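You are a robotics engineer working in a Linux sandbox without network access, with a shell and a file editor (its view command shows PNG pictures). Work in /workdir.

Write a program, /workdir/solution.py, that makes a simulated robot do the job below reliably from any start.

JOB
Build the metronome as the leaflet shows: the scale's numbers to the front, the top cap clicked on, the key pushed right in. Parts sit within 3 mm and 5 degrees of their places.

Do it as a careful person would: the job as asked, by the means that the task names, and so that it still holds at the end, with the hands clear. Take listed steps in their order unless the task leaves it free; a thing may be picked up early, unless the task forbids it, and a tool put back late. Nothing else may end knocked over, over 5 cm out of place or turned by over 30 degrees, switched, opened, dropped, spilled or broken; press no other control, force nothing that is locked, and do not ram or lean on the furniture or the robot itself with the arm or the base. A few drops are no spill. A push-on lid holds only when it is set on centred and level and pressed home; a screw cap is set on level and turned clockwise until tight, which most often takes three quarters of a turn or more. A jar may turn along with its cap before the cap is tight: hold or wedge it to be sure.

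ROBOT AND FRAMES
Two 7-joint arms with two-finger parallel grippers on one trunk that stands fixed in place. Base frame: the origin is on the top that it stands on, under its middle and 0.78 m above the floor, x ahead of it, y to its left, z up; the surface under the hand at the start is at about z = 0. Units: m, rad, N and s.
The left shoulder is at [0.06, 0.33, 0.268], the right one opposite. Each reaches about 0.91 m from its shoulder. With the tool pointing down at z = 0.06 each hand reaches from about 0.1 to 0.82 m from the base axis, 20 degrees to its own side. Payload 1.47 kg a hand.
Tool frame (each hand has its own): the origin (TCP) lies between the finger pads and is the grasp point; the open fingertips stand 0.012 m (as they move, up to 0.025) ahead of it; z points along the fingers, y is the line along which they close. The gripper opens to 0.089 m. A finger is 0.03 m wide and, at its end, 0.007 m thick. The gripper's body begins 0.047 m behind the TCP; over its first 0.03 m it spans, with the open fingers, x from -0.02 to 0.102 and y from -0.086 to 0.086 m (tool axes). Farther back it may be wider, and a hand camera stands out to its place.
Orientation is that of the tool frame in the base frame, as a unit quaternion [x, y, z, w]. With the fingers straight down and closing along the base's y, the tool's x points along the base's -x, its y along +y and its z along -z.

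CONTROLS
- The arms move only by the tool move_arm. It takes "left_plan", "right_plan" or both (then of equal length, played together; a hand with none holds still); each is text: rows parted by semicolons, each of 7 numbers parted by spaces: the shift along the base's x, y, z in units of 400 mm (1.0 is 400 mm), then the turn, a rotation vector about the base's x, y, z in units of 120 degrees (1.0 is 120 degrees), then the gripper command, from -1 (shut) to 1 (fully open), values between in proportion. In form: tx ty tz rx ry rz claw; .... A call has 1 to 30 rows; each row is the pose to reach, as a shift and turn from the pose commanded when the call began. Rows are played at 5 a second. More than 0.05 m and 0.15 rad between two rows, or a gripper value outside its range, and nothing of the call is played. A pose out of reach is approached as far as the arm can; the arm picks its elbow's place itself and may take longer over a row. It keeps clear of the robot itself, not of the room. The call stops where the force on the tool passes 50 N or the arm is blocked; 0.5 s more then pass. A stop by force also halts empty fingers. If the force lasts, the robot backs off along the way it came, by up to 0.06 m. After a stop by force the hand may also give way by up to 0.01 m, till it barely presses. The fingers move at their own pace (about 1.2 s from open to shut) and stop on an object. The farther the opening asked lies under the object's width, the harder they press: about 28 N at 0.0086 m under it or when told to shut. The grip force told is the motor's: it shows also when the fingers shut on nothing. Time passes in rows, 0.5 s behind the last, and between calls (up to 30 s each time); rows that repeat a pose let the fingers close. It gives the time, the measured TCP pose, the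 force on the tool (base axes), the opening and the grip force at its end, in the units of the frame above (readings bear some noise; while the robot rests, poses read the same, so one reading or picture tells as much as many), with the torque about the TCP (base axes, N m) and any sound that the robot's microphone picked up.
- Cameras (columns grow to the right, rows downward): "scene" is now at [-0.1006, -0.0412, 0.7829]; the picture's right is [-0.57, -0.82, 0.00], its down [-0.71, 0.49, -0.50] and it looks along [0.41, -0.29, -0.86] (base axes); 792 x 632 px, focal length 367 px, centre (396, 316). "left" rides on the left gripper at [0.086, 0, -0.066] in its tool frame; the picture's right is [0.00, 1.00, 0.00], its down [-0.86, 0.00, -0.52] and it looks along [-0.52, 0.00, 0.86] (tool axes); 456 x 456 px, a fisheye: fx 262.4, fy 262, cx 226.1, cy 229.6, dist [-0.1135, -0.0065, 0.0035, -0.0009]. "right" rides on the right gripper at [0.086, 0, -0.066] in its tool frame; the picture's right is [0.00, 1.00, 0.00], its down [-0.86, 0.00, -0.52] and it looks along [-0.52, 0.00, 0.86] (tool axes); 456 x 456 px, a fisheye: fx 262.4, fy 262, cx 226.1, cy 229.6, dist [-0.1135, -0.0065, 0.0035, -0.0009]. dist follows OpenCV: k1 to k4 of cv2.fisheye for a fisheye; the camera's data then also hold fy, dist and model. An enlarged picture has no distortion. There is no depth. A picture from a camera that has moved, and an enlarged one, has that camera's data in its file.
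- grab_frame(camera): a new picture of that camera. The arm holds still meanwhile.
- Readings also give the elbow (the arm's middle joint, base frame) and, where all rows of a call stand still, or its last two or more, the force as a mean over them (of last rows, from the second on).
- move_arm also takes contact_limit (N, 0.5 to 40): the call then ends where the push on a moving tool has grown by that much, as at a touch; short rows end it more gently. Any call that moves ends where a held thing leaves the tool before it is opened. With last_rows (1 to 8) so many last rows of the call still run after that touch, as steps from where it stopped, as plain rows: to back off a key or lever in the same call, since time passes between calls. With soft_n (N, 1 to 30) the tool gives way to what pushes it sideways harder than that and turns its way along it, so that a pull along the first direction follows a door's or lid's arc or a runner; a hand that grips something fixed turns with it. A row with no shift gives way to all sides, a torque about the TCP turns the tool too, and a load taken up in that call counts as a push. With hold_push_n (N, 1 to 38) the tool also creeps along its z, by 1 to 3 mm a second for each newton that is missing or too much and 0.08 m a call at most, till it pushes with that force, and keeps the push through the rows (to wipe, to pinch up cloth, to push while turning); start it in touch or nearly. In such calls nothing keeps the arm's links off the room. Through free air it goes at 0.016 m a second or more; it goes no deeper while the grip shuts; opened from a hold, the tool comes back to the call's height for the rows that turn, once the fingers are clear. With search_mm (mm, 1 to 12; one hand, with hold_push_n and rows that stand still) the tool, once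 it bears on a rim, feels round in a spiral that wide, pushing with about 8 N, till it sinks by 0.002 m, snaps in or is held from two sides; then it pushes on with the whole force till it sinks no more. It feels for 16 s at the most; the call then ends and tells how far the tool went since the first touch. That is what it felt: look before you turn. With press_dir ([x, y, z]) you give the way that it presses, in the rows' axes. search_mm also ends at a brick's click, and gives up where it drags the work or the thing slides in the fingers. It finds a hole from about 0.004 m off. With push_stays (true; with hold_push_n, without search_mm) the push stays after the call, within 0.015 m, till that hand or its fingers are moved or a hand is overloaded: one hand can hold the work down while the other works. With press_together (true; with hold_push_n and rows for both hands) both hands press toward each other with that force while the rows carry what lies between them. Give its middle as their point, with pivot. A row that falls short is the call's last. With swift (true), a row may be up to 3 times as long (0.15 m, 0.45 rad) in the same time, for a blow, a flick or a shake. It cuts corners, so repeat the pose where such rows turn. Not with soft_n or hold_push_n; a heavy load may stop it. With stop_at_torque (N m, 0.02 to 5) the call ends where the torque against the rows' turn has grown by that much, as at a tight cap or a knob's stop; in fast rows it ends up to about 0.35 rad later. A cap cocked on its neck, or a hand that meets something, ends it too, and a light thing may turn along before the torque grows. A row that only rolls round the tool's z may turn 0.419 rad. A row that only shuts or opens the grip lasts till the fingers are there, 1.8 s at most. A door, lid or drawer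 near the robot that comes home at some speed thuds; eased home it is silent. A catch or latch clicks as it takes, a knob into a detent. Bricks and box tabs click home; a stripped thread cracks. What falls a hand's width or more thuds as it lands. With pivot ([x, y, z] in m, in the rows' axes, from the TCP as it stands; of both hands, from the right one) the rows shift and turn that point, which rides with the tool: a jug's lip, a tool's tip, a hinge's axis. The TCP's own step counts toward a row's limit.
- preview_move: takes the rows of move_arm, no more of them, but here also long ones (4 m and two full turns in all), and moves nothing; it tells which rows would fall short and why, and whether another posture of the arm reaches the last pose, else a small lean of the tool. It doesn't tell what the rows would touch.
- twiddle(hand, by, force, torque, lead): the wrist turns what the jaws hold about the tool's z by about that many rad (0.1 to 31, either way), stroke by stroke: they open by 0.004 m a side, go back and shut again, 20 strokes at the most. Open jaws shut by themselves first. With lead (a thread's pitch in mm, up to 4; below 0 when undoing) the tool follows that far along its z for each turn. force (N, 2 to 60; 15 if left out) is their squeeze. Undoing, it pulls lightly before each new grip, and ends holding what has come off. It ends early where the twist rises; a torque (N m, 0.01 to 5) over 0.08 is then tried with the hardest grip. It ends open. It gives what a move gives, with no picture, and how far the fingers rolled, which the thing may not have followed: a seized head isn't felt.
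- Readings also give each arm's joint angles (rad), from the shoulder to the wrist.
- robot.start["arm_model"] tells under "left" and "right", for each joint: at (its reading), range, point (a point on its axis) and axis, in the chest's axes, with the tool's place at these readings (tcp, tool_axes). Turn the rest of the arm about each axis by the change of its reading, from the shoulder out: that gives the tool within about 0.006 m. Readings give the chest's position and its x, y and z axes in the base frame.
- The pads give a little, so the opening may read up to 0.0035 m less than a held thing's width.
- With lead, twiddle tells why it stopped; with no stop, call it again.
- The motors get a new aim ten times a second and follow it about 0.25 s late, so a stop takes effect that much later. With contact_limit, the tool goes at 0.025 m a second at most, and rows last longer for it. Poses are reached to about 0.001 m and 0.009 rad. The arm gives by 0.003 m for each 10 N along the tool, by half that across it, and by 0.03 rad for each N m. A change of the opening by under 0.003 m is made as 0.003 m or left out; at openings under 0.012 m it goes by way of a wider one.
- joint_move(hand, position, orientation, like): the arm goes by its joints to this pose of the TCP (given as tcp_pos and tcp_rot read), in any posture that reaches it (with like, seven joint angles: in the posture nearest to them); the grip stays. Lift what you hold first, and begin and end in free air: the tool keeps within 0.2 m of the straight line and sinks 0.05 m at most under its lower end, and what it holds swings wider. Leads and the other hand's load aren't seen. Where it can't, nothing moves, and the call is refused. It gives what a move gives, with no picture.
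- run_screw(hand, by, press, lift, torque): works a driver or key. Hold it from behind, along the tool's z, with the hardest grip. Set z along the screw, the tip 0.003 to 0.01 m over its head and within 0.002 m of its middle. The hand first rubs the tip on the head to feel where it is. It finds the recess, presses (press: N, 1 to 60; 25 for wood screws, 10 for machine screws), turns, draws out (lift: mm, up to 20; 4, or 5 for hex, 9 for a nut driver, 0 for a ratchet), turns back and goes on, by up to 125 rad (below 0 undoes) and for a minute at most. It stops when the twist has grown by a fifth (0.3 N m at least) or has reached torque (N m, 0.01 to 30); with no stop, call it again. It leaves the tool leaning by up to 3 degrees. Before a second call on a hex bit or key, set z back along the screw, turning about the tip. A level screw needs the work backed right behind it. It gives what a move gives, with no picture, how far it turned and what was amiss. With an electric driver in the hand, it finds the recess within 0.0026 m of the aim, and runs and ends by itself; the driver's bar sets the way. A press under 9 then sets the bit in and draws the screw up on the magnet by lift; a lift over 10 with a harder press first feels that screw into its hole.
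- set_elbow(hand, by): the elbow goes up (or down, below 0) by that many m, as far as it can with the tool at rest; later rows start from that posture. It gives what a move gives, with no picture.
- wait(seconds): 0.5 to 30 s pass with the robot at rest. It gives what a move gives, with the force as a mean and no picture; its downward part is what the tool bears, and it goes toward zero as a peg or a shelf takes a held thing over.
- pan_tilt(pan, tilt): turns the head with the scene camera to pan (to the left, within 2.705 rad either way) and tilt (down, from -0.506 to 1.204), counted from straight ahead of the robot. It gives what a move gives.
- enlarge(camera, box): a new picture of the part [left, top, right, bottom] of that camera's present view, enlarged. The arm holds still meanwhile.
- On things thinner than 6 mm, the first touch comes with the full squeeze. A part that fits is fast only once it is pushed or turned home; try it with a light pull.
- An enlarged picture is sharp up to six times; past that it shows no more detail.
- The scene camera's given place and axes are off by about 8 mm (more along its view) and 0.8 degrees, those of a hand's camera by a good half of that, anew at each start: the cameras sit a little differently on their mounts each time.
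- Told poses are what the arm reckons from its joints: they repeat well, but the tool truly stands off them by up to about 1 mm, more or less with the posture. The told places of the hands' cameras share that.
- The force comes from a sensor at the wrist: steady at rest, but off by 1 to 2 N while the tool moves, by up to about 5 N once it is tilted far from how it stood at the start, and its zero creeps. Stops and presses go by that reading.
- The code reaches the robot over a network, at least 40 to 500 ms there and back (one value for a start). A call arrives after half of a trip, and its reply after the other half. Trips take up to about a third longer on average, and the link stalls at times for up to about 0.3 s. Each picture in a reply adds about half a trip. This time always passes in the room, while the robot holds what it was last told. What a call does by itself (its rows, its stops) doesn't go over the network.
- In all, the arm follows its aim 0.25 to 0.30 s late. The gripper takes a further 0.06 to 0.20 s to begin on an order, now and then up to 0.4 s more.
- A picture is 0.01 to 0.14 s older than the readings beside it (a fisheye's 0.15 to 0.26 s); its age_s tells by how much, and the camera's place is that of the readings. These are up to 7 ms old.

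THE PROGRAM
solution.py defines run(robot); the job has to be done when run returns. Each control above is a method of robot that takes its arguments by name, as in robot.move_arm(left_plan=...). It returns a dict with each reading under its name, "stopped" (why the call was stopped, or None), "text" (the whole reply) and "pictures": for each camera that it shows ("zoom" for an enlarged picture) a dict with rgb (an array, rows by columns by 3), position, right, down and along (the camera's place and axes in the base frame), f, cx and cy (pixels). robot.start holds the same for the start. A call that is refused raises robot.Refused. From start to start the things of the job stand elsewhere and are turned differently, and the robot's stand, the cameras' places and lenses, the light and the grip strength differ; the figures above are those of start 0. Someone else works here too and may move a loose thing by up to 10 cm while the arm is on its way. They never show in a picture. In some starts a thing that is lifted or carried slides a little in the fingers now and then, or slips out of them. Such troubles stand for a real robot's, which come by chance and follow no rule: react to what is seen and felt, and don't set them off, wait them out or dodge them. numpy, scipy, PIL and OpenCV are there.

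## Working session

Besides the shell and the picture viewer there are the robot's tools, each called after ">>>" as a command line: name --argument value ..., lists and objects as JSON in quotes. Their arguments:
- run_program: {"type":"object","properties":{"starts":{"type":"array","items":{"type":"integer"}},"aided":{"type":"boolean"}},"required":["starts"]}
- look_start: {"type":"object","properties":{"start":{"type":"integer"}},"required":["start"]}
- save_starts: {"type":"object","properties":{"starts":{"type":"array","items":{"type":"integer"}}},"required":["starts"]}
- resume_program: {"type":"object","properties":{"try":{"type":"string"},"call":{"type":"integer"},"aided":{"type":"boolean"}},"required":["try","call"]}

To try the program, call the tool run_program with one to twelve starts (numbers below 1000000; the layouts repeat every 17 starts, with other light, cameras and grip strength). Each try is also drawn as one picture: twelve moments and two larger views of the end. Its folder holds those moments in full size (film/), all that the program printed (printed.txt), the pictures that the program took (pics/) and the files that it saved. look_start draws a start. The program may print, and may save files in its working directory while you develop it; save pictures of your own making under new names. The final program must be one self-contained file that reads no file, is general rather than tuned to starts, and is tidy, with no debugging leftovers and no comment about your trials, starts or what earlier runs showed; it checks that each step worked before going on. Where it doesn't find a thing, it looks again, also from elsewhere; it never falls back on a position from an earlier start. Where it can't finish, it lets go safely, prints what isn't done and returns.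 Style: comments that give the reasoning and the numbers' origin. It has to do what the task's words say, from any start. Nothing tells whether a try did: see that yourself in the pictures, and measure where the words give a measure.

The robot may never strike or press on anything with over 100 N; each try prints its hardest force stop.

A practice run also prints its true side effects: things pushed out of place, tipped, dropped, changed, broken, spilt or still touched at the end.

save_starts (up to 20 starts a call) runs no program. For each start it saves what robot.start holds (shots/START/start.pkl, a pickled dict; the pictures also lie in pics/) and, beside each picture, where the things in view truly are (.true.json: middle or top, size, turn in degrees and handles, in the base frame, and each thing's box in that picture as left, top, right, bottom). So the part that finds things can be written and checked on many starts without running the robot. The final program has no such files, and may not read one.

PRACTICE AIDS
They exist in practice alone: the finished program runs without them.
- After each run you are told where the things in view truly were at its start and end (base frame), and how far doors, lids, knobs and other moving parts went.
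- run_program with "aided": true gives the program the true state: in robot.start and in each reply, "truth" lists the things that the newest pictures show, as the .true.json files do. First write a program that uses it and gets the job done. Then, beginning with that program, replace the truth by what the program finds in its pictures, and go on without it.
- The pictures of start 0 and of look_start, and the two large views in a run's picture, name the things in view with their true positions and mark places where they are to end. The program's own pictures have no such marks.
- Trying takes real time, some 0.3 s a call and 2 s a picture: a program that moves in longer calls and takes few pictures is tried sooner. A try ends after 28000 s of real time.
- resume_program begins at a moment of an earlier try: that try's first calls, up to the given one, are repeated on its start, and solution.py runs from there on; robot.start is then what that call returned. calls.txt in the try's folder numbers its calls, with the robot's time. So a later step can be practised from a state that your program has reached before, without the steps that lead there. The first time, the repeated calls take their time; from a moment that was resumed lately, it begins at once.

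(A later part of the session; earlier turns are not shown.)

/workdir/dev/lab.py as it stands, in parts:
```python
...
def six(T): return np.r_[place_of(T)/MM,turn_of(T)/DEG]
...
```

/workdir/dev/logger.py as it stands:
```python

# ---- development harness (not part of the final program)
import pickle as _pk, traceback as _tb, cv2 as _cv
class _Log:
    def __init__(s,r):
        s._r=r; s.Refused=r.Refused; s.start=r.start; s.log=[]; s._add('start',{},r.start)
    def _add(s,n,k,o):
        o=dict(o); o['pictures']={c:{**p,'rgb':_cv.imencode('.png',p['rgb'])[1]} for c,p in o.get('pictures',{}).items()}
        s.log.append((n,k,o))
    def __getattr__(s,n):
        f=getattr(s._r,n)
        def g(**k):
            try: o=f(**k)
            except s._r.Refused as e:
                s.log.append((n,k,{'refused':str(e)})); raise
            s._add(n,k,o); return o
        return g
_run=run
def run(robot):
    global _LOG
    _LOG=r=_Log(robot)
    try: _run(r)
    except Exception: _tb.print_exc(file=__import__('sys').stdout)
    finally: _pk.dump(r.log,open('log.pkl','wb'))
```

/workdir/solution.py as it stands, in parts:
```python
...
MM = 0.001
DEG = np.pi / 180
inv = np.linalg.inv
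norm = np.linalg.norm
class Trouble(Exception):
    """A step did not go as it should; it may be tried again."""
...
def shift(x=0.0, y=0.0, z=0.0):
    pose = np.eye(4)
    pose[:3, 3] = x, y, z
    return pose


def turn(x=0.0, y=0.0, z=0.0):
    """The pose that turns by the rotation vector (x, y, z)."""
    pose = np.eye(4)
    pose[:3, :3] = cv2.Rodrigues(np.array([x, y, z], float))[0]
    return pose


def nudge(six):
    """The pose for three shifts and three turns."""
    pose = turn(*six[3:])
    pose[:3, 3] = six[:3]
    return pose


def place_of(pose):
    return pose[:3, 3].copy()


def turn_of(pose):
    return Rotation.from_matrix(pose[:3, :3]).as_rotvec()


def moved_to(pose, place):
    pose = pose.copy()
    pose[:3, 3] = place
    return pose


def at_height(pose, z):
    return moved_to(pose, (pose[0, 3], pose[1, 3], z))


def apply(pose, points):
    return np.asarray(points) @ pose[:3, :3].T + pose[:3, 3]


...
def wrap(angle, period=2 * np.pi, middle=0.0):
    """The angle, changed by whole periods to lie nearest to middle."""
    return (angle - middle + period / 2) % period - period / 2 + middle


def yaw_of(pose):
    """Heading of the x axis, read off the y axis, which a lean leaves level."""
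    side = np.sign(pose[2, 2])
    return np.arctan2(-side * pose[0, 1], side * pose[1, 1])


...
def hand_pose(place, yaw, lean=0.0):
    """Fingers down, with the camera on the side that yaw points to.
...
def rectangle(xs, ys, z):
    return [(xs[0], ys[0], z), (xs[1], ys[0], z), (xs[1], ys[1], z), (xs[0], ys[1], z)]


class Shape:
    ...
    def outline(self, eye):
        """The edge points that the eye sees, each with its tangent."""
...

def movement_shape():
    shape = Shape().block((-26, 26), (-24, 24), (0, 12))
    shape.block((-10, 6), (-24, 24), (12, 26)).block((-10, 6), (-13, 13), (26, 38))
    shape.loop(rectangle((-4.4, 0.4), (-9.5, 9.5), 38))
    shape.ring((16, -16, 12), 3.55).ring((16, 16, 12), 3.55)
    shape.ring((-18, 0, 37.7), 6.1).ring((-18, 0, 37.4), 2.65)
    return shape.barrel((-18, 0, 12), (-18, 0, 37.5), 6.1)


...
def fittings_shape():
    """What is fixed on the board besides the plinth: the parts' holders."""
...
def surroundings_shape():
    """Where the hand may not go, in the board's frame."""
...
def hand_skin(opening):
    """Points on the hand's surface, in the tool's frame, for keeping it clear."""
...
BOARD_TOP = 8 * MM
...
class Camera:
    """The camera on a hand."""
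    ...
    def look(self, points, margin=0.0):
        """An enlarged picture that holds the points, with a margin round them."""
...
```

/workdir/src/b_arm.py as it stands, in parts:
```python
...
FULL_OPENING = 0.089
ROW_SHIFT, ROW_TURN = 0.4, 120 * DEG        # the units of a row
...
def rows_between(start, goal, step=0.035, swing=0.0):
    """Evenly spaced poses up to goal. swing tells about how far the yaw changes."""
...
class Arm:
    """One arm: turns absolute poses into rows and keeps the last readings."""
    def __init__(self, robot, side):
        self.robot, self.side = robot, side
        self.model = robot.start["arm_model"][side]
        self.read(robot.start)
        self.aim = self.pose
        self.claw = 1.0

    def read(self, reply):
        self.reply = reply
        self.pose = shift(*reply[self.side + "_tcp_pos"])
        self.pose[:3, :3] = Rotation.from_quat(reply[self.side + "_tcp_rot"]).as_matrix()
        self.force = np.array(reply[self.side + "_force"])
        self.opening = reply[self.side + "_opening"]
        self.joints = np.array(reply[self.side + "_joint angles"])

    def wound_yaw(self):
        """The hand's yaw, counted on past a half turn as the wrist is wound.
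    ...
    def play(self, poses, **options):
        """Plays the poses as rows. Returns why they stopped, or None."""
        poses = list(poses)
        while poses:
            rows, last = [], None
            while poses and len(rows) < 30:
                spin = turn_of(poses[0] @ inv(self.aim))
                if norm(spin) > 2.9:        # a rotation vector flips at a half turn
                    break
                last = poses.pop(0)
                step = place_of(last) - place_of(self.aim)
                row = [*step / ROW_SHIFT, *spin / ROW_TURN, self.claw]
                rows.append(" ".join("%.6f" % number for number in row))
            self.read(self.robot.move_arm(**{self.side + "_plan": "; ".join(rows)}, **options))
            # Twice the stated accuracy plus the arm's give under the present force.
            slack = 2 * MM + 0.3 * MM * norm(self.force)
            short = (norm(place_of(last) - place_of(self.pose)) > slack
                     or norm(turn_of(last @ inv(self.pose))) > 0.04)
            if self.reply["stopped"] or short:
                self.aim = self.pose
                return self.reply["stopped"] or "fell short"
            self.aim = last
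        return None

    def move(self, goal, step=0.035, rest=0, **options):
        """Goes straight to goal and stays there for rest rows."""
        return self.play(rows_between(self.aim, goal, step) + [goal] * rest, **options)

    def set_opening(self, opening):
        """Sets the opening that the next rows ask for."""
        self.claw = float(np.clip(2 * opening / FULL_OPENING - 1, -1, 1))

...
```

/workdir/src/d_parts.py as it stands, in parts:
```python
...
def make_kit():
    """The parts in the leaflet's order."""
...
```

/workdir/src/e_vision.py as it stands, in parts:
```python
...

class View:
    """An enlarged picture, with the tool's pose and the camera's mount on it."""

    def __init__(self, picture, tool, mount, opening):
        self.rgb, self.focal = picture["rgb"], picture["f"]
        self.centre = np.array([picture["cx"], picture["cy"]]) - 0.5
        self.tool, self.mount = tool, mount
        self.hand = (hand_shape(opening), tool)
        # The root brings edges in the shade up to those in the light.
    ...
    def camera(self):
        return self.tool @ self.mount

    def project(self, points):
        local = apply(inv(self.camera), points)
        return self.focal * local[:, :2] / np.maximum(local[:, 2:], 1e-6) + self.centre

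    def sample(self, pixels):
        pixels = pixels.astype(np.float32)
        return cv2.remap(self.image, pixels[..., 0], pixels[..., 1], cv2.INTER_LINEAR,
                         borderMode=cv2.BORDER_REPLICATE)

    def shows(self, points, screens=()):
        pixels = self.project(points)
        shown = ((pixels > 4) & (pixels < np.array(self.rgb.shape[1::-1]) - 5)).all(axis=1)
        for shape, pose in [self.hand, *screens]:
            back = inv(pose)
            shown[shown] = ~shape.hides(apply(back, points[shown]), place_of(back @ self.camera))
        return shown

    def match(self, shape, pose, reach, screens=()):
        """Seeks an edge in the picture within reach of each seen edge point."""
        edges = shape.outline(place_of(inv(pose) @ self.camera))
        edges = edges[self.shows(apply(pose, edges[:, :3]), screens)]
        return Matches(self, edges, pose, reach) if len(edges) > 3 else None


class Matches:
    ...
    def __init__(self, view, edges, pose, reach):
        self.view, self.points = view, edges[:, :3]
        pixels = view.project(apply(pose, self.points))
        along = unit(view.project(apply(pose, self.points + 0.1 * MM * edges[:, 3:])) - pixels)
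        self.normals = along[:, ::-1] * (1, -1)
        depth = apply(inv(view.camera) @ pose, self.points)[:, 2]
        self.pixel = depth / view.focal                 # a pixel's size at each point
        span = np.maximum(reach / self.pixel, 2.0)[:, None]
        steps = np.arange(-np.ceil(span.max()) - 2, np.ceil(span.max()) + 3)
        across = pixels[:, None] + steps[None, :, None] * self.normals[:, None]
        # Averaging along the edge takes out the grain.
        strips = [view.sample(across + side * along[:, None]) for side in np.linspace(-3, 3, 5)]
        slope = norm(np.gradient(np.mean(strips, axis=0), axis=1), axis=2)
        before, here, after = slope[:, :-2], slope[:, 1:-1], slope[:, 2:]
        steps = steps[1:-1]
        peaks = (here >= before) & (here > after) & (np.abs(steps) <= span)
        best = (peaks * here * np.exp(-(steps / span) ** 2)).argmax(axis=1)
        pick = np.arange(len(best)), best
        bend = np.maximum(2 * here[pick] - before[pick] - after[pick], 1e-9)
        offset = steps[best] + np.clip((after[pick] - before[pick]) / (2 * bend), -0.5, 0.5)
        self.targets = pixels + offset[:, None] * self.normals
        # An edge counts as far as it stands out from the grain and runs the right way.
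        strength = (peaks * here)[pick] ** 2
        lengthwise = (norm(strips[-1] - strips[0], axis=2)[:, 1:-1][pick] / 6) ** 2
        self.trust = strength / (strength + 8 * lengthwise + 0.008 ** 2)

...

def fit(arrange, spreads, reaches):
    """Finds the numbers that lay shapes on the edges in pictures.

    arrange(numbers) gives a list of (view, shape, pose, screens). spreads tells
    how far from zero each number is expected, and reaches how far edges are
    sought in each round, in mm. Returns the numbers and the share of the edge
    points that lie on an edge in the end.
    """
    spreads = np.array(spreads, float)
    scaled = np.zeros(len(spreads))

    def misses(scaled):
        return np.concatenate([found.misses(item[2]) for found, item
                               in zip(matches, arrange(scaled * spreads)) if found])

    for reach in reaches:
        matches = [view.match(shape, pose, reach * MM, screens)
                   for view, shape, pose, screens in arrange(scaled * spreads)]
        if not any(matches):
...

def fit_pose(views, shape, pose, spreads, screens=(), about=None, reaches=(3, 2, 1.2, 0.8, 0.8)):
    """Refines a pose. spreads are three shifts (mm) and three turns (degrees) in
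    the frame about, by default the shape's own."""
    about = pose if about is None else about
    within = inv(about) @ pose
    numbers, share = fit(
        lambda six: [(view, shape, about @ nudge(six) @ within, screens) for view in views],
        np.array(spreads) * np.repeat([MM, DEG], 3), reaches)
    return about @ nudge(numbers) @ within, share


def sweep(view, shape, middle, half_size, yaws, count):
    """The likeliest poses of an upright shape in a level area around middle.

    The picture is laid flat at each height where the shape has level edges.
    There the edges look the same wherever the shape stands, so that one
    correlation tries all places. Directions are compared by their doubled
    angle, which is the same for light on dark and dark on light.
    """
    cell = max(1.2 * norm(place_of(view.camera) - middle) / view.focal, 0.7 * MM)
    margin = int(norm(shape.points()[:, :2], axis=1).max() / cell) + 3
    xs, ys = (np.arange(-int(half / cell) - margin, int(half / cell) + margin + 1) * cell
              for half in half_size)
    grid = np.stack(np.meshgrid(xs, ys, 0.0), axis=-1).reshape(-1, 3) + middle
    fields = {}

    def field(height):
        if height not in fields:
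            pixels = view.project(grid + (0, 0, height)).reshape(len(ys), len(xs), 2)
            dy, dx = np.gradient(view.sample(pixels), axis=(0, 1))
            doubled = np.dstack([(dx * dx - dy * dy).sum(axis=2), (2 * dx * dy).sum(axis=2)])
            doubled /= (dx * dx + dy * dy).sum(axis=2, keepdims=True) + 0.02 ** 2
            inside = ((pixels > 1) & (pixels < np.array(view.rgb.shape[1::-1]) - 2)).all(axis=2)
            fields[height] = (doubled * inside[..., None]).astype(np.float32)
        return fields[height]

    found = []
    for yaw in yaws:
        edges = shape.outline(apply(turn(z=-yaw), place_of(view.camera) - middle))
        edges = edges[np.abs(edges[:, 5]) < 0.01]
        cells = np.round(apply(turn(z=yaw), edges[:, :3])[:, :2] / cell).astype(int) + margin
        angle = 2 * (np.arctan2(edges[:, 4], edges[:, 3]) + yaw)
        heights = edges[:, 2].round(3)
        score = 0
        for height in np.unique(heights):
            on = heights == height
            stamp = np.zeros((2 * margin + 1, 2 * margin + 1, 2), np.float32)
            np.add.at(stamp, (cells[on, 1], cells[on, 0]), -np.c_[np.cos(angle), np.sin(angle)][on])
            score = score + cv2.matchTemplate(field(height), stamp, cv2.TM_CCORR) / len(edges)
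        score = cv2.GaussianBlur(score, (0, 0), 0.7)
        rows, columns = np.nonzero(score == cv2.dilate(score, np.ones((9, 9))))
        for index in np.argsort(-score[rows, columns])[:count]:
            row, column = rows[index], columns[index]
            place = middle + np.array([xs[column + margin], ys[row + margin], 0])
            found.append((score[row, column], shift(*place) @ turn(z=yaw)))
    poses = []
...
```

```bash
cd /workdir && python - <<'E'
p='src/e_vision.py'; s=open(p).read()
s=s.replace("def fit(arrange, spreads, reaches):","def fit(arrange, spreads, start, reaches=(3, 2, 1.2, 0.8, 0.8)):")
s=s.replace("""    sought in each round, in mm. Returns the numbers and the share of the edge
    points that lie on an edge in the end.
    \"\"\"
    spreads = np.array(spreads, float)
    scaled = np.zeros(len(spreads))
""","""    sought in each round, in mm; start is the first guess, in spreads. Returns the
    numbers and the share of the edge points that lie on an edge in the end.
    \"\"\"
    scaled = start
""")
a=s.index('def fit_pose'); b=s.index('def sweep')
s=s[:a]+'''def directions(image):
    """For each pixel, which way an edge runs there and how clearly.

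    A direction is given by its doubled angle, which is the same for light on
    dark and dark on light.
    """
    dy, dx = np.gradient(image, axis=(0, 1))
    doubled = np.dstack([(dy * dy - dx * dx).sum(axis=2), (-2 * dx * dy).sum(axis=2)])
    return doubled / ((dx * dx + dy * dy).sum(axis=2, keepdims=True) + 0.02 ** 2)


def doubled(tangents):
    angle = 2 * np.arctan2(tangents[..., 1], tangents[..., 0])
    return np.stack([np.cos(angle), np.sin(angle)], axis=-1)


def guesses(view, shape, pose, spreads, screens, about, count):
    """The likeliest of many random changes to a pose, in spreads."""
    edges = view.edges(shape, pose, screens)
    if not count or not len(edges):
        return []
    edges = edges[::len(edges) // 200 + 1]
    changes = np.random.default_rng(0).normal(0, 1.3, (4000, 6))
    turns = Rotation.from_rotvec((changes * spreads)[:, 3:]).as_matrix()

    def project(points):
        points = apply(inv(about) @ pose, points) @ turns.transpose(0, 2, 1)
        return view.project(apply(about, points + (changes * spreads)[:, None, :3]))

    pixels = project(edges[:, :3])
    tangents = project(edges[:, :3] + MM * edges[:, 3:]) - pixels
    blur = max(MM * view.focal / norm(place_of(about) - place_of(view.camera)), 1.0)
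    field = sample(cv2.GaussianBlur(directions(view.image), (0, 0), blur), pixels)
    chosen = []
    for index in np.argsort(-(field * doubled(tangents)).sum(axis=(1, 2))):
        if all(np.abs(pixels[index] - pixels[other]).max() > 3 * blur for other in chosen):
            chosen.append(index)
            if len(chosen) == count:
                break
    return list(changes[chosen])


def fit_pose(views, shape, pose, spreads, screens=(), about=None, tries=0):
    """Refines a pose, from itself and from so many tries further off.

    spreads are three shifts (mm) and three turns (degrees) in the frame about, by
    default the shape's own. Returns the pose and its share of edges found.
    """
    about = pose if about is None else about
    within = inv(about) @ pose
    spreads = np.array(spreads) * np.repeat([MM, DEG], 3)

    def arrange(six):
        return [(view, shape, about @ nudge(six) @ within, screens) for view in views]

    starts = [np.zeros(6)] + guesses(views[0], shape, pose, spreads, screens, about, tries)
    numbers, share = max((fit(arrange, spreads, start) for start in starts),
                         key=lambda result: result[1])
    return about @ nudge(numbers) @ within, share


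'''+s[b:]
s=s.replace('''    correlation tries all places. Directions are compared by their doubled
    angle, which is the same for light on dark and dark on light.
''','''    correlation tries all places.
''')
a=s.index('            dy, dx = np.gradient(view.sample'); b=s.index('            inside = ')
s=s[:a]+s[b:]
s=s.replace("fields[height] = (doubled * inside[..., None]).astype(np.float32)","fields[height] = directions(sample(view.image, pixels)) * inside[..., None]")
s=s.replace("        angle = 2 * (np.arctan2(edges[:, 4], edges[:, 3]) + yaw)\n","        angles = doubled(apply(turn(z=yaw), edges[:, 3:]))\n")
s=s.replace("-np.c_[np.cos(angle), np.sin(angle)][on])","angles[on])")
s=s.replace('''    def sample(self, pixels):
        pixels = pixels.astype(np.float32)
        return cv2.remap(self.image, pixels[..., 0], pixels[..., 1], cv2.INTER_LINEAR,
                         borderMode=cv2.BORDER_REPLICATE)

''','')
s=s.replace('''class View:''','''def sample(image, pixels):
    pixels = pixels.astype(np.float32)
    return cv2.remap(image, pixels[..., 0], pixels[..., 1], cv2.INTER_LINEAR,
                     borderMode=cv2.BORDER_REPLICATE)


class View:''')
s=s.replace("view.sample(across + side * along[:, None]) for side in np.linspace(-3, 3, 5)]","sample(view.image, across + side * along[:, None])\n                  for side in np.linspace(-3, 3, 5)]")
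s=s.replace("return self.focal * local[:, :2] / np.maximum(local[:, 2:], 1e-6) + self.centre","return self.focal * local[..., :2] / np.maximum(local[..., 2:], 1e-6) + self.centre")
s=s.replace('''    def match(self, shape, pose, reach, screens=()):
        """Seeks an edge in the picture within reach of each seen edge point."""
        edges = shape.outline(place_of(inv(pose) @ self.camera))
        edges = edges[self.shows(apply(pose, edges[:, :3]), screens)]
''','''    def edges(self, shape, pose, screens=()):
        """The shape's edge points that this picture would show."""
        edges = shape.outline(place_of(inv(pose) @ self.camera))
        return edges[self.shows(apply(pose, edges[:, :3]), screens)]

    def match(self, shape, pose, reach, screens=()):
        """Seeks an edge in the picture within reach of each seen edge point."""
        edges = self.edges(shape, pose, screens)
''')
open(p,'w').write(s)
E
cat > src/g_bench.py <<'E'


# --------------------------------------------------------------------- bench

CLEAR = 10 * MM         # kept from all things on the way: rows cut corners by a few mm


class Bench:
    """What stands where: for keeping the hand clear and telling what hides what."""

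    def __init__(self):
        self.kit = make_kit()
        self.plinth = self.kit[0]
        self.fittings, self.surroundings = fittings_shape(), surroundings_shape()
        self.board = None

    def things(self, *without):
        return [(self.fittings, self.board)] + [(part.shape, part.pose) for part in self.kit
                                                if part.pose is not None and part not in without]

    def gap(self, points, enough, *without):
        """How far the points are from the nearest thing, up to enough."""
        for shape, pose in [(self.surroundings, self.board), *self.things(*without)]:
            enough = shape.gap(apply(inv(pose), points), enough)
        return enough


class Hand:
    """The working hand: goes round things, and keeps track of what it holds."""

    def __init__(self, robot, bench):
        self.arm, self.bench = Arm(robot, "right"), bench
        self.shoulder = np.add(robot.start["chest position"], self.arm.model["point"][0])
        self.part = None        # the part in the fingers
        self.hold = None        # its pose in the tool's frame

    def reaches(self, pose):
        """The elbow folds till the wrist, 0.247 m behind the TCP, is 0.19 m from the shoulder."""
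        wrist = apply(pose, (0, 0, -0.247)) - self.shoulder
        return norm(wrist) > 0.185 and norm(wrist[:2]) > 0.13

    def swing(self, goal):
        """The turn of the hand to goal that keeps the wrist within its range."""
        outward = place_of(goal) - self.shoulder
        middle = np.arctan2(outward[1], outward[0]) / 2 - 20 * DEG
        return wrap(yaw_of(goal), middle=middle) - self.arm.wound_yaw()

    def route(self, goal):
        """Rows that lead up, across and down to goal, no higher than they must."""
        start, swing = self.arm.aim, self.swing(goal)
        skin = np.vstack([hand_skin(self.arm.opening), hand_skin(self.arm.asked)])
        if self.part:
            skin = np.vstack([skin, apply(self.hold, self.part.shape.points())])

        def gap(pose):
            points = apply(pose, skin)
            return self.bench.gap(points, min(CLEAR, points[:, 2].min() - BOARD_TOP), self.part)

        def clear(poses, least=CLEAR):
            return all(gap(pose) > least - MM for pose in poses)

        # The wrist turns on the way or, where there is no room for that, at a stop.
        stops = [None, place_of(start), place_of(goal),
                 *(apply(self.bench.board, (-0.01, y, 0)) for y in (0, 0.15, -0.15, 0.3, -0.3))]
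        for height in np.arange(max(start[2, 3], goal[2, 3]), 0.5, 0.015):
            first, last = at_height(start, height), at_height(goal, height)
            if not (clear([first], gap(start)) and clear([last], gap(goal))):
                break
            for stop in stops:
                legs = [(first, last, swing)]
                if stop is not None:
                    before, after = (moved_to(end, (*stop[:2], height)) for end in (first, last))
                    legs = [(first, before, 0), (before, after, swing), (after, last, 0)]
                poses = [pose for a, b, by in legs for pose in rows_between(a, b, 0.012, by)]
                if all(map(self.reaches, poses[2:-2])) and clear(poses[::5]) and clear(poses):
                    legs = [(start, first, 0), *legs, (last, goal, 0)]
                    return [pose for a, b, by in legs if by or not np.allclose(a, b)
                            for pose in rows_between(a, b, 0.025, by) + [b]]
        raise Trouble("there is no clear way for the hand")

    def play(self, poses, **options):
        """Plays rows; returns whether they all ran. Raises if the part is lost."""
        stopped = self.arm.play(poses, **options)
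        note("stop", stopped) if stopped else None
        if self.part:
            self.part.pose = self.arm.pose @ self.hold
            if "left the tool" in (stopped or "") or self.arm.opening < self.width / 2:
                name, self.part = self.part.name, None
                raise Trouble("the %s slipped out of the fingers" % name)
        return not stopped

    def travel(self, goal):
        if not self.play(self.route(goal) + [goal]):
            raise Trouble("the arm was stopped on its way")

    def slide(self, goal, step=0.012, rest=0, **options):
        """Goes straight to goal; returns whether it got there."""
        return self.play(rows_between(self.arm.aim, goal, step) + [goal] * rest, **options)

    def close_on(self, part, width):
        self.arm.grip(0.0)
        # The pads give by up to 3.5 mm.
        if not max(width - 4 * MM, width / 3) < self.arm.opening < width + 3 * MM:
            raise Trouble("the fingers shut to %.1f mm on the %s" % (self.arm.opening / MM, part.name))
        self.part, self.hold, self.width = part, inv(self.arm.pose) @ part.pose, self.arm.opening

    def open(self, opening):
        self.part = None
        self.arm.grip(opening)
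E
cat > src/h_job.py <<'E'


# ----------------------------------------------------------------------- job

SEEN = 0.5              # true fits find over half of their edges, chance ones fewer
STANDING = (4, 4, 0.5, 0.3, 0.3, 5)     # spreads for a part that stands on the mat
IN_HAND = (2, 1, 2, 0.7, 3, 1)          # and for one in the fingers, in the tool's axes
ROOM = 14 * MM          # the fingers open by this much more than a part is wide


class Job:
    def __init__(self, robot):
        self.robot, self.bench = robot, Bench()
        self.hand = Hand(robot, self.bench)
        self.arm = self.hand.arm
        self.camera = Camera(robot, self.arm)

    def park_left_arm(self):
        left = Arm(self.robot, "left")
        for place in ((0.24, left.aim[1, 3], 0.46), (0.28, 0.5, 0.46)):
            left.move(moved_to(left.aim, place))

    def fly(self, place, yaw, lean=0):
        goal = hand_pose(place, yaw * DEG, lean * DEG)
        rows = rows_between(self.arm.aim, goal, swing=yaw * DEG - self.arm.wound_yaw())
        if self.arm.play(rows + [goal] * 2):
            raise Trouble("the arm was stopped on its way")

    def calibrate(self):
        shape = self.bench.plinth.shape

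        def sight(view, middle, half_size, yaws):
            return max((fit_pose([view], shape, pose, (5, 5, 5, 0.5, 0.5, 2))
                        for pose in sweep(view, shape, middle, half_size, yaws, 3)),
                       key=lambda result: result[1])

        self.fly((0.2, -0.65, 0.33), -130)
        self.fly((0.29, -0.33, 0.33), -90, 20)
        view = self.camera.look([(0.1, -0.58, 0), (0.45, -0.08, 0)])
        first, share = sight(view, np.array([0.28, -0.33, BOARD_TOP]), (0.12, 0.2), np.arange(-20, 21, 4) * DEG)
        sightings = [(view, first)]
        for yaw, lean in ((110, 20), (90, -10), (30, 0), (-60, -10), (-150, 0)):
            place = (*first[:2, 3], 0.25) - 0.1 * hand_pose((0, 0, 0), yaw * DEG, lean * DEG)[:3, 2] * (1, 1, 0)
            self.fly(place, yaw, lean)
            view = self.camera.look(apply(first, shape.corners), 0.03)
            pose, share = sight(view, place_of(first), (0.03, 0.03), [yaw_of(first)])
            sightings.append((view, pose))
        board, miss = self.camera.calibrate(sightings, np.array(rectangle((-60, 60), (-60, 60), 14)) * MM)
        note("board", board, "miss", miss)
        self.bench.board = self.bench.plinth.pose = board

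    def look_at(self, point, distance, half_size, yaw=-90 * DEG):
        self.arm.set_opening(FULL_OPENING)
        skin = hand_skin(FULL_OPENING)
        for change in (0, 45, -45, 90, -90, 135, -135, 180):
            for lean in (18, 5, -10):
                pose = hand_pose((0, 0, 0), yaw + change * DEG, lean * DEG)
                # Past the fingers, the view is free round a line 18 degrees off the tool's axis.
                seen = place_of(self.camera.mount) + apply(turn(y=-18 * DEG), (0, 0, distance))
                pose = moved_to(pose, point - apply(pose, seen))
                if self.hand.reaches(pose) and self.bench.gap(apply(pose, skin), 3 * CLEAR) > 2 * CLEAR:
                    self.hand.travel(pose)
                    return self.camera.look([point], half_size)
        raise Trouble("there is no place to look from")

    def survey(self):
        board, kit = self.bench.board, {part.name: part for part in self.bench.kit}
        for part in self.bench.kit:
            if part.holder is not None:
                part.pose = board @ part.holder
        for y, distance, names in ((-0.2, 0.48, ("case", "cap")), (0.2, 0.38, ("movement", "weight"))):
            middle = apply(board, (-0.02, y, 0))
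            view = self.look_at(middle, distance, 0.2)
            for part in (kit[name] for name in names):
                yaws = np.arange(0, 360 / len(part.twins), 8) * DEG
                part.pose, share = max((fit_pose([view], part.shape, pose, STANDING)
                                        for pose in sweep(view, part.shape, middle, (0.14, 0.18), yaws, 8)),
                                       key=lambda result: result[1])
                note(part.name, inv(board) @ part.pose, share)

    def room_for(self, part, grip, pose, opening):
        """The hand's clearance when it holds the part there, and on its way off."""
        tool, skin, gap = pose @ grip.pose, hand_skin(opening), CLEAR
        if not self.hand.reaches(tool) or apply(tool, skin)[:, 2].min() < BOARD_TOP:
            return 0.0
        for back in np.linspace(0, 0.05, 4):
            gap = self.bench.gap(apply(shift(z=back) @ tool, skin), gap, part)
        return gap

    def best_grip(self, part, start, goal):
        best = (2 * MM, None, None)
        for grip in part.grips:
            there = self.room_for(part, grip, goal, grip.width + ROOM / 2)
            for twin in part.twins if there > 2 * MM else ():
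                gap = self.room_for(part, grip, start @ twin, grip.width + ROOM)
                swing = abs(self.hand.swing(goal @ grip.pose) - self.hand.swing(start @ twin @ grip.pose))
                worth = min(gap, 6 * MM) - 0.1 * MM * swing
                if worth > best[0] + (0 if best[1] is None or best[1].width == grip.width else MM):
                    best = (worth, grip, twin)
        return best[1:]

    def see(self, part, spreads, tries=3):
        view = self.camera.look(apply(part.pose, part.shape.corners), 0.015)
        pose, share = fit_pose([view], part.shape, part.pose, spreads, self.bench.things(part), tries=tries)
        note("see", part.name, inv(part.pose) @ pose, share)
        if share < 0.3:
            raise Trouble("the %s is not where it was" % part.name)
        part.pose = pose

    def rise(self, part, tool):
        """How far the hand must rise to have its fingers clear over the part."""
        return (apply(part.pose, part.shape.corners)[:, 2].max() + 1.5 * CLEAR
                - apply(tool, hand_skin(0.018))[:, 2].min())

    def pick(self, part, grip):
        self.arm.set_opening(max(grip.width + ROOM, 0.05))
        self.hand.travel(shift(z=self.rise(part, part.pose @ grip.pose)) @ part.pose @ grip.pose)
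        self.see(part, STANDING if part.holder is None else part.play)
        tool = part.pose @ grip.pose
        self.arm.set_opening(grip.width + ROOM)
        self.hand.slide(at_height(tool, self.arm.aim[2, 3]), rest=2)
        if not self.hand.slide(tool, 0.005, rest=1, contact_limit=5):
            raise Trouble("the fingers met something over the %s" % part.name)
        self.see(part, STANDING if part.holder is None else part.play)
        self.hand.close_on(part, grip.width)
        note("opening", self.arm.opening / MM, "force", self.arm.force)
        up = part.pose[:3, 2] * (0.012 if part.holder is None else 0.042)
        self.hand.slide(shift(*up) @ self.arm.aim, 0.006, rest=2)
        self.see_held([self.camera.look(apply(part.pose, part.shape.corners), 0.012)], 3)

    def see_held(self, views, tries):
        part, tool = self.hand.part, views[0].tool
        pose, share = fit_pose(views, part.shape, tool @ self.hand.hold, IN_HAND, self.bench.things(part),
                               tool @ shift(z=0.012), tries)
        note("held", part.name, inv(tool @ self.hand.hold) @ pose, share)
        part.pose, self.hand.hold = pose, inv(tool) @ pose

    def line_up(self, part):
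        hand, base = self.hand, part.base
        hand.travel(part.goal(part.depth + max(part.hover, CLEAR)) @ inv(hand.hold))
        for _ in range(3):
            mouth = apply(part.goal(part.depth), part.nose)
            views = [self.camera.look([*apply(part.pose, part.shape.corners), *apply(base.pose, base.shape.corners)], 0.008),
                     self.camera.look([mouth, apply(part.pose, part.nose)], 0.03)]
            self.see_held(views, 3)
            seen = self.bench.plinth if part.name == "key" else base
            pose, share = fit_pose(views, seen.shape, seen.pose, seen.play, self.bench.things(seen), tries=2)
            note("base", seen.name, inv(seen.pose) @ pose, share)
            base.pose = pose @ inv(seen.pose) @ base.pose
            seen.pose = pose
            off = inv(part.goal(part.depth + part.hover)) @ part.pose
            note("off", off)
            if norm(np.cross(apply(off, part.nose) - part.nose, part.way)) < 1.5 * MM and norm(turn_of(off)) < 1.5 * DEG:
                break
            hand.slide(part.goal(part.depth + part.hover) @ inv(hand.hold), rest=2)

    def left_to_go(self, part):
        return (part.nose - apply(inv(part.goal()) @ part.pose, part.nose)) @ part.way

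    def insert(self, part):
        hand, bias = self.hand, np.zeros(3)

        def tool(short):
            return shift(*bias) @ part.goal(short) @ inv(hand.hold)

        for short in part.depth + np.array([6, 5, 4, 3]) * MM:
            hand.slide(tool(short), 0.006)
            miss = apply(part.goal(short), part.nose) - apply(part.pose, part.nose)
            note("miss", miss / MM)
            bias += 0.7 * miss
        free = self.arm.force
        way = part.goal()[:3, :3] @ part.way
        hand.slide(tool(-4 * MM), 0.002 if part.depth < 0.1 else 0.004, contact_limit=4)
        note("left", self.left_to_go(part) / MM, "force", self.arm.force - free, heard(self.arm))
        if self.left_to_go(part) > max(part.depth - 3 * MM, 2.5 * MM):
            hand.play([self.arm.aim] * 5, hold_push_n=10, search_mm=3, press_dir=way.tolist())
            note("search", self.left_to_go(part) / MM, "force", self.arm.force - free, self.arm.reply["text"][-300:])
        for limit in (8, 12, 12):
            hand.slide(shift(*way * (self.left_to_go(part) + 8 * MM)) @ self.arm.aim, 0.001, contact_limit=limit)
            note("left", self.left_to_go(part) / MM, "force", self.arm.force - free, heard(self.arm))
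            if part.name not in ("cap", "key"):
                break
        hand.slide(shift(*-way * 0.0003 * norm(self.arm.force - free)) @ self.arm.aim)
        note("eased", self.left_to_go(part) / MM, "force", self.arm.force - free)

    def let_go(self, part, grip):
        self.hand.open(grip.width + ROOM / 2)
        rise = max(self.rise(other, self.arm.aim) for other in self.bench.kit if other.fitted or other is part)
        self.hand.slide(self.arm.aim @ shift(z=-(0.04 if part.name == "key" else rise)))
        self.arm.grip(FULL_OPENING)
        part.pose = part.goal()
        self.see(part, np.add(part.play, (0, 0, 2, 1, 1, 0)))
        part.fitted = True

    def build(self):
        self.park_left_arm()
        self.calibrate()
        self.survey()
        for part in self.bench.kit[1:]:
            grip, twin = self.best_grip(part, part.pose, part.goal())
            note("==", part.name, grip and part.grips.index(grip))
            part.pose = part.pose @ twin
            self.pick(part, grip)
            self.line_up(part)
            self.insert(part)
            self.let_go(part, grip)


def run(robot):
    Job(robot).build()
E
python - <<'E'
p='/workdir/src/b_arm.py'; s=open(p).read()
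s=s.replace("self.claw = 1.0","self.asked = FULL_OPENING")
s=s.replace("*spin / ROW_TURN, self.claw]","*spin / ROW_TURN, 2 * self.asked / FULL_OPENING - 1]")
s=s.replace("self.claw = float(np.clip(2 * opening / FULL_OPENING - 1, -1, 1))","self.asked = min(opening, FULL_OPENING)")
open(p,'w').write(s)
p='/workdir/dev/logger.py'; s=open(p).read()
s+='''
def heard(arm):
    import re
    return re.findall(r'heard[^\\n;]*',arm.reply['text'])
def _fmt(x):
    if isinstance(x,np.ndarray):
        if x.shape==(4,4): x=np.r_[place_of(x)/MM,turn_of(x)/DEG]
        return '['+' '.join('%.1f'%v for v in x.ravel())+']'
    return '%.2f'%x if isinstance(x,(float,np.floating)) else str(x)
def note(*a):
    open('notes.txt','a').write('%d '%(len(_LOG.log)-1)+' '.join(map(_fmt,a))+'\\n')
'''
open(p,'w').write(s)
E
cat > dev/build.sh <<'E'
cd /workdir; cat src/[a-z]_*.py $1 dev/logger.py > solution.py; python -c "import solution"
E
sh dev/build.sh; echo "def note(*a): print(*[six(x) if getattr(x,'shape',0)==(4,4) else x for x in a])" >> dev/lab.py
```

```text
(no output)
```

>>> run_program --starts '[1]' --aided true

```text
start 1: the program ran to its end; ended at 44 s after 20 calls; force stops 0; side effects: none; picture: runs/009_start1/film.png
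truly, at the start (base frame, m): clockwork movement middle [0.219, -0.02, 0.028], turned -85.0 degrees; tempo scale middle [0.309, -0.175, 0.083], turned -90.0 degrees; pendulum rod middle [0.302, -0.103, 0.086], turned -90.0 degrees; sliding weight middle [0.214, -0.165, 0.016], turned 12.0 degrees; pyramid case middle [0.196, -0.472, 0.1], turned 40.0 degrees; winding key middle [0.211, -0.601, 0.022], turned -90.0 degrees; top cap middle [0.296, -0.595, 0.022], turned -90.0 degrees; mug middle [0.588, -0.119, 0.588], turned -95.0 degrees; silver bangle middle [0.28, -0.82, 0.006], turned 0.0 degrees; desk calculator middle [0.594, -0.287, 0.549], turned 3.0 degrees; bench lamp middle [0.501, 0.01, 0.228], turned -90.0 degrees; ultrasonic cleaner start button middle [0.407, -0.72, 0.048], slid to -0.0 (shut 0.0, open 0.003); running medal middle [0.36, -0.83, 0.003], turned 0.0 degrees; denim patch middle [0.263, -0.996, 0.001], its own corners [[0.198, -1.065, 0.001], [0.326, -1.058, 0.005], [0.325, -0.931, 0.001], [0.197, -0.937, 0.001]], 100% lying open; leaflet middle [0.45, -0.31, 0.154], turned -90.0 degrees
truly, at the end (base frame, m): clockwork movement middle [0.219, -0.02, 0.028], turned -85.0 degrees; tempo scale middle [0.309, -0.175, 0.083], turned -90.0 degrees; pendulum rod middle [0.302, -0.103, 0.086], turned -90.0 degrees; sliding weight middle [0.214, -0.165, 0.016], turned 12.0 degrees; pyramid case middle [0.196, -0.472, 0.1], turned 40.0 degrees; winding key middle [0.211, -0.601, 0.022], turned -90.0 degrees; top cap middle [0.296, -0.595, 0.022], turned -90.0 degrees; leaflet middle [0.45, -0.31, 0.154], turned -90.0 degrees; metronome plinth middle [0.259, -0.31, 0.023], turned -90.0 degrees; project board middle [0.259, -0.31, 0.019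], turned -90.0 degrees; bench lamp middle [0.501, 0.01, 0.228], turned -90.0 degrees; cell phone middle [0.59, 0.013, 0.545], turned -82.0 degrees; mug middle [0.588, -0.119, 0.588], turned -95.0 degrees
truly, parts that move: ultrasonic cleaner start button slides from 0 (shut) to 3 (open) mm: -0 at the start, -0 to -0 on the way, -0 at the end; ultrasonic cleaner lid turns from 0 (shut) to 100 (open) degrees: -0 at the start, -0 to -0 on the way, -0 at the end
Traceback (most recent call last):
  File "solution.py", line 1114, in run
    try: _run(r)
         ~~~~^^^
  File "solution.py", line 1092, in run
    Job(robot).build()
    ~~~~~~~~~~~~~~~~^^
  File "solution.py", line 1085, in build
    self.pick(part, grip)
    ~~~~~~~~~^^^^^^^^^^^^
  File "solution.py", line 999, in pick
    self.hand.travel(shift(z=self.rise(part, part.pose @ grip.pose)) @ part.pose @ grip.pose)
    ~~~~~~~~~~~~~~~~^^^^^^^^^^^^^^^^^^^^^^^^^^^^^^^^^^^^^^^^^^^^^^^^^^^^^^^^^^^^^^^^^^^^^^^^^
  File "solution.py", line 866, in travel
    if not self.play(self.route(goal) + [goal]):
                     ~~~~~~~~~~^^^^^^
  File "solution.py", line 852, in route
    raise Trouble("there is no clear way for the hand")
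<run_path>.Trouble: there is no clear way for the hand
```

```bash
cd /workdir && cat runs/009_start1/notes.txt; cat > dev/mock.py <<'E'
exec(open('/workdir/dev/lab.py').read())
import json,time
NAMES={'movement':'clockwork movement','weight':'sliding weight','case':'pyramid case','cap':'top cap','scale':'tempo scale','rod':'pendulum rod','key':'winding key'}
class Fake:
    def __init__(s,start=0):
        s.start=pickle.load(open(f'/workdir/shots/{start}/start.pkl','rb'))
    def preview_move(s,**k): return {'text':''}
def mkjob(start):
    j=Job(Fake(start)); T={}
    for f in glob.glob(f'/workdir/shots/{start}/pics/*.true.json'):
        for t in json.load(open(f))['things']: T[t['name']]=t
    B=shift(0.259,round(T['winding key']['centre'][1]+0.291,2),0.008)
    j.bench.board=j.bench.plinth.pose=B
    for p in j.bench.kit[1:]:
        t=T[NAMES[p.name]]
        p.pose=B@p.holder if p.holder is not None else shift(*t['centre'][:2],0.008)@turn(z=(t['yaw']+90)*DEG)
    a=j.arm; a.wy=-np.pi/2; a.pose=a.aim=hand_pose(apply(B,(0,0,0.3)),a.wy)
    a.wound_yaw=lambda:a.wy
    def play(poses,**o):
        for p in poses: a.wy=wrap(yaw_of(p),middle=a.wy); a.pose=a.aim=p
        a.opening=a.asked or a.opening; a.last=poses
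    a.play=play
    return j
E
cat > /tmp/t.py <<'E'
exec(open('/workdir/dev/mock.py').read())
j=mkjob(1); j.camera.look=lambda *a:None
j.look_at(apply(j.bench.board,(-.02,.2,0)),.38,.2); print(six(j.arm.aim))
p=j.bench.kit[1]; t=time.time(); g,tw=j.best_grip(p,p.pose,p.goal()); print(p.grips.index(g),time.time()-t,len(hand_skin(.05)))
goal=shift(z=j.rise(p,p.pose@g.pose))@p.pose@g.pose; print(six(goal))
for T in (j.arm.aim,goal,at_height(goal,j.arm.aim[2,3])): print(j.bench.gap(apply(T,hand_skin(.089)),.05))
E
python /tmp/t.py
```

```text
16 board [259.1 -310.0 8.5 0.0 0.0 -0.1] miss 0.95
18 case [-63.1 -162.2 -0.1 -0.0 0.1 130.2] 0.73
18 cap [37.7 -285.6 -0.0 -0.0 -0.0 178.1] 0.66
20 movement [-40.3 289.5 -0.0 -0.0 0.0 6.1] 0.56
20 weight [-45.7 144.9 -0.0 -0.0 0.0 0.0] 0.76
20 == movement 0
[ 240.1  -115.15  305.18  124.72 -124.72    5.45]
0 0.10862398147583008 3106
[217.01 -20.17  86.   179.83   7.85   0.  ]
0.03693153150950487
0.03149999999999999
-0.006004590708634974
```

```bash
cd /workdir && python - <<'E'
p='src/g_bench.py'; s=open(p).read()
s=s.replace('''        for height in np.arange(max(start[2, 3], goal[2, 3]), 0.5, 0.015):
            first, last = at_height(start, height), at_height(goal, height)
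            if not (clear([first], gap(start)) and clear([last], gap(goal))):
                break
''','''        low, high = sorted((start[2, 3], goal[2, 3]))
        for height in sorted([*np.arange(high, 0.5, 0.015), *np.arange(low, high, 0.03)],
                             key=lambda height: abs(height - high)):
            first, last = at_height(start, height), at_height(goal, height)
            if not (clear(rows_between(first, start, 0.015) + [first], gap(start))
                    and clear(rows_between(last, goal, 0.015) + [last], gap(goal))):
                continue
''')
open(p,'w').write(s)
E
cat > dev/plan.py <<'E'
exec(open('/workdir/dev/mock.py').read())
for s in range(17):
    j=mkjob(s); j.camera.look=lambda *a:None; h=j.hand; out=[]; t=time.time()
    j.look_at(apply(j.bench.board,(-.02,-.2,0)),.48,.2);j.look_at(apply(j.bench.board,(-.02,.2,0)),.38,.2)
    for p in j.bench.kit[1:]:
        g,tw=j.best_grip(p,p.pose,p.goal()); o=p.name[:3]+':'
        try:
            if g is None: raise Trouble('nogrip %s'%[round(j.room_for(p,g,p.goal(),g.width+ROOM/2)/MM) for g in p.grips])
            p.pose=p.pose@tw; o+='%d'%p.grips.index(g); T=p.pose@g.pose
            j.arm.set_opening(max(g.width+ROOM,.05)); h.travel(shift(z=j.rise(p,T))@T); o+='a'
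            j.arm.set_opening(g.width); h.slide(T); h.close_on(p,g.width); h.slide(shift(z=0.012 if p.holder is None else .042)@T)
            h.travel(p.goal(p.depth+max(p.hover,CLEAR))@inv(h.hold)); o+='c%d/%d'%(max((r@h.hold)[2,3] for r in j.arm.last)/MM-8,len(j.arm.last))
            h.slide(p.goal()@inv(h.hold)); j.see=lambda *a:None; j.let_go(p,g)
        except Trouble as e: o+=' '+str(e)[:30]; h.part=None; h.slide(at_height(j.arm.aim,.3))
        p.pose=p.goal(); p.fitted=True; out.append(o)
    print(s,'%.0fs'%(time.time()-t),' | '.join(out))
E
python dev/plan.py
```

```text
0 6s mov:0ac85/37 | sca:0ac62/10 | rod:0ac122/25 | wei:0ac199/18 | cas:0ac202/20 | cap:6ac218/24 | key:0ac55/12
1 6s mov:0ac70/27 | sca:0ac62/10 | rod:0ac122/25 | wei:0ac199/17 | cas:0ac202/28 | cap:0ac218/24 | key:0ac55/12
2 5s mov:0ac70/44 | sca:0ac62/10 | rod:0ac122/25 | wei:0ac199/31 | cas:1ac202/19 | cap: nogrip [9, 9, 9, 9, 9, 9, 9, 9 | key:0ac55/12
3 5s mov: nogrip [8, 8, 10, 10, -4, 4] | sca:0ac62/10 | rod:0ac122/25 | wei:0ac199/21 | cas:0ac201/17 | cap:0ac218/24 | key:0ac56/12
4 5s mov:0ac85/37 | sca:0ac62/10 | rod:0ac122/25 | wei:0ac199/20 | cas:0ac201/18 | cap:0ac218/24 | key:0ac55/12
5 5s mov:1 there is no clear way for the  | sca:0ac62/10 | rod:0ac122/25 | wei: nogrip [4] | cas:0ac202/25 | cap:0ac218/24 | key:0ac56/12
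6 6s mov:1ac40/11 | sca:0ac62/10 | rod:0ac122/25 | wei:0 there is no clear way for the  | cas:0ac201/18 | cap:0ac218/25 | key:0ac55/12
7 5s mov:1ac40/11 | sca:0ac62/10 | rod:0ac122/25 | wei: nogrip [4] | cas:0ac202/33 | cap:0ac218/24 | key:0ac55/12
8 5s mov:0ac40/18 | sca:0ac62/10 | rod:0ac122/25 | wei:0ac199/23 | cas:0ac201/17 | cap:0ac218/24 | key:0ac55/12
9 5s mov: nogrip [8, 8, 10, 10, 4, 4] | sca:0ac62/10 | rod:0ac122/25 | wei:0ac199/23 | cas:0ac201/18 | cap:0ac218/24 | key:0ac55/12
10 5s mov:1ac40/11 | sca:0ac62/10 | rod:0ac122/25 | wei:0ac199/23 | cas:1ac201/34 | cap:0ac218/24 | key:0ac55/12
11 5s mov:1ac40/11 | sca:0ac62/10 | rod:0ac121/25 | wei:0ac199/20 | cas:1ac202/22 | cap:1ac218/24 | key:0ac56/12
12 6s mov:0ac40/21 | sca:0ac62/10 | rod:0ac122/25 | wei:0ac199/23 | cas:0ac201/18 | cap:3ac218/27 | key:0ac55/12
13 5s mov:0ac70/42 | sca:0ac62/10 | rod:0ac122/25 | wei:0ac199/16 | cas:0ac201/18 | cap:0ac218/24 | key:0ac55/12
14 5s mov: nogrip [8, 8, 10, 10, 2, 4] | sca:0ac62/10 | rod:0ac122/25 | wei:0ac199/19 | cas:0ac201/32 | cap:0ac218/24 | key:0ac55/12
15 5s mov:1 there is no clear way for the  | sca:0ac62/10 | rod:0ac122/25 | wei:0ac199/16 | cas:0ac202/33 | cap:0ac218/24 | key:0ac55/12
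16 4s mov:2ac40/10 | sca:0ac62/10 | rod:0ac122/25 | wei: nogrip [4] | cas:1ac202/23 | cap:0ac218/24 | key:0ac55/12
```

```bash
cd /workdir && sh dev/build.sh
```

```text
(no output)
```

>>> run_program --starts '[1]' --aided true

```text
start 1: the program ran to its end; ended at 153 s after 77 calls; force stops 0; side effects: met rod is still touched; picture: runs/010_start1/film.png
truly, at the start (base frame, m): clockwork movement middle [0.219, -0.02, 0.028], turned -85.0 degrees; tempo scale middle [0.309, -0.175, 0.083], turned -90.0 degrees; pendulum rod middle [0.302, -0.103, 0.086], turned -90.0 degrees; sliding weight middle [0.214, -0.165, 0.016], turned 12.0 degrees; pyramid case middle [0.196, -0.472, 0.1], turned 40.0 degrees; winding key middle [0.211, -0.601, 0.022], turned -90.0 degrees; top cap middle [0.296, -0.595, 0.022], turned -90.0 degrees; mug middle [0.588, -0.119, 0.588], turned -95.0 degrees; silver bangle middle [0.28, -0.82, 0.006], turned 0.0 degrees; desk calculator middle [0.594, -0.287, 0.549], turned 3.0 degrees; bench lamp middle [0.501, 0.01, 0.228], turned -90.0 degrees; ultrasonic cleaner start button middle [0.407, -0.72, 0.048], slid to -0.0 (shut 0.0, open 0.003); running medal middle [0.36, -0.83, 0.003], turned 0.0 degrees; denim patch middle [0.263, -0.996, 0.001], its own corners [[0.198, -1.065, 0.001], [0.326, -1.058, 0.005], [0.325, -0.931, 0.001], [0.197, -0.937, 0.001]], 100% lying open; leaflet middle [0.45, -0.31, 0.154], turned -90.0 degrees
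truly, at the end (base frame, m): clockwork movement middle [0.257, -0.31, 0.044], turned -90.0 degrees; tempo scale middle [0.257, -0.226, 0.045], turned 92.0 degrees; pendulum rod middle [0.236, -0.309, 0.168], turned -106.0 degrees; sliding weight middle [0.214, -0.165, 0.016], turned 12.0 degrees; pyramid case middle [0.196, -0.472, 0.1], turned 40.0 degrees; winding key middle [0.211, -0.601, 0.022], turned -90.0 degrees; top cap middle [0.296, -0.595, 0.022], turned -90.0 degrees; metronome plinth middle [0.259, -0.31, 0.023], turned -90.0 degrees; project board middle [0.259, -0.31, 0.019], turned -90.0 degrees; leaflet middle [0.45, -0.31, 0.154], turned -90.0 degrees
truly, parts that move: ultrasonic cleaner start button slides from 0 (shut) to 3 (open) mm: -0 at the start, -0 to -0 on the way, -0 at the end; ultrasonic cleaner lid turns from 0 (shut) to 100 (open) degrees: -0 at the start, -0 to -0 on the way, -0 at the end; bench lamp switch slides from 0 (shut) to 2 (open) mm: -0 at the start, -0 to -0 on the way, -0 at the end
Traceback (most recent call last):
  File "solution.py", line 1117, in run
    try: _run(r)
         ~~~~^^^
  File "solution.py", line 1095, in run
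    Job(robot).build()
    ~~~~~~~~~~~~~~~~^^
  File "solution.py", line 1089, in build
    self.line_up(part)
    ~~~~~~~~~~~~^^^^^^
  File "solution.py", line 1025, in line_up
    hand.travel(part.goal(part.depth + max(part.hover, CLEAR)) @ inv(hand.hold))
    ~~~~~~~~~~~^^^^^^^^^^^^^^^^^^^^^^^^^^^^^^^^^^^^^^^^^^^^^^^^^^^^^^^^^^^^^^^^^
  File "solution.py", line 870, in travel
    raise Trouble("the arm was stopped on its way")
<run_path>.Trouble: the arm was stopped on its way
```

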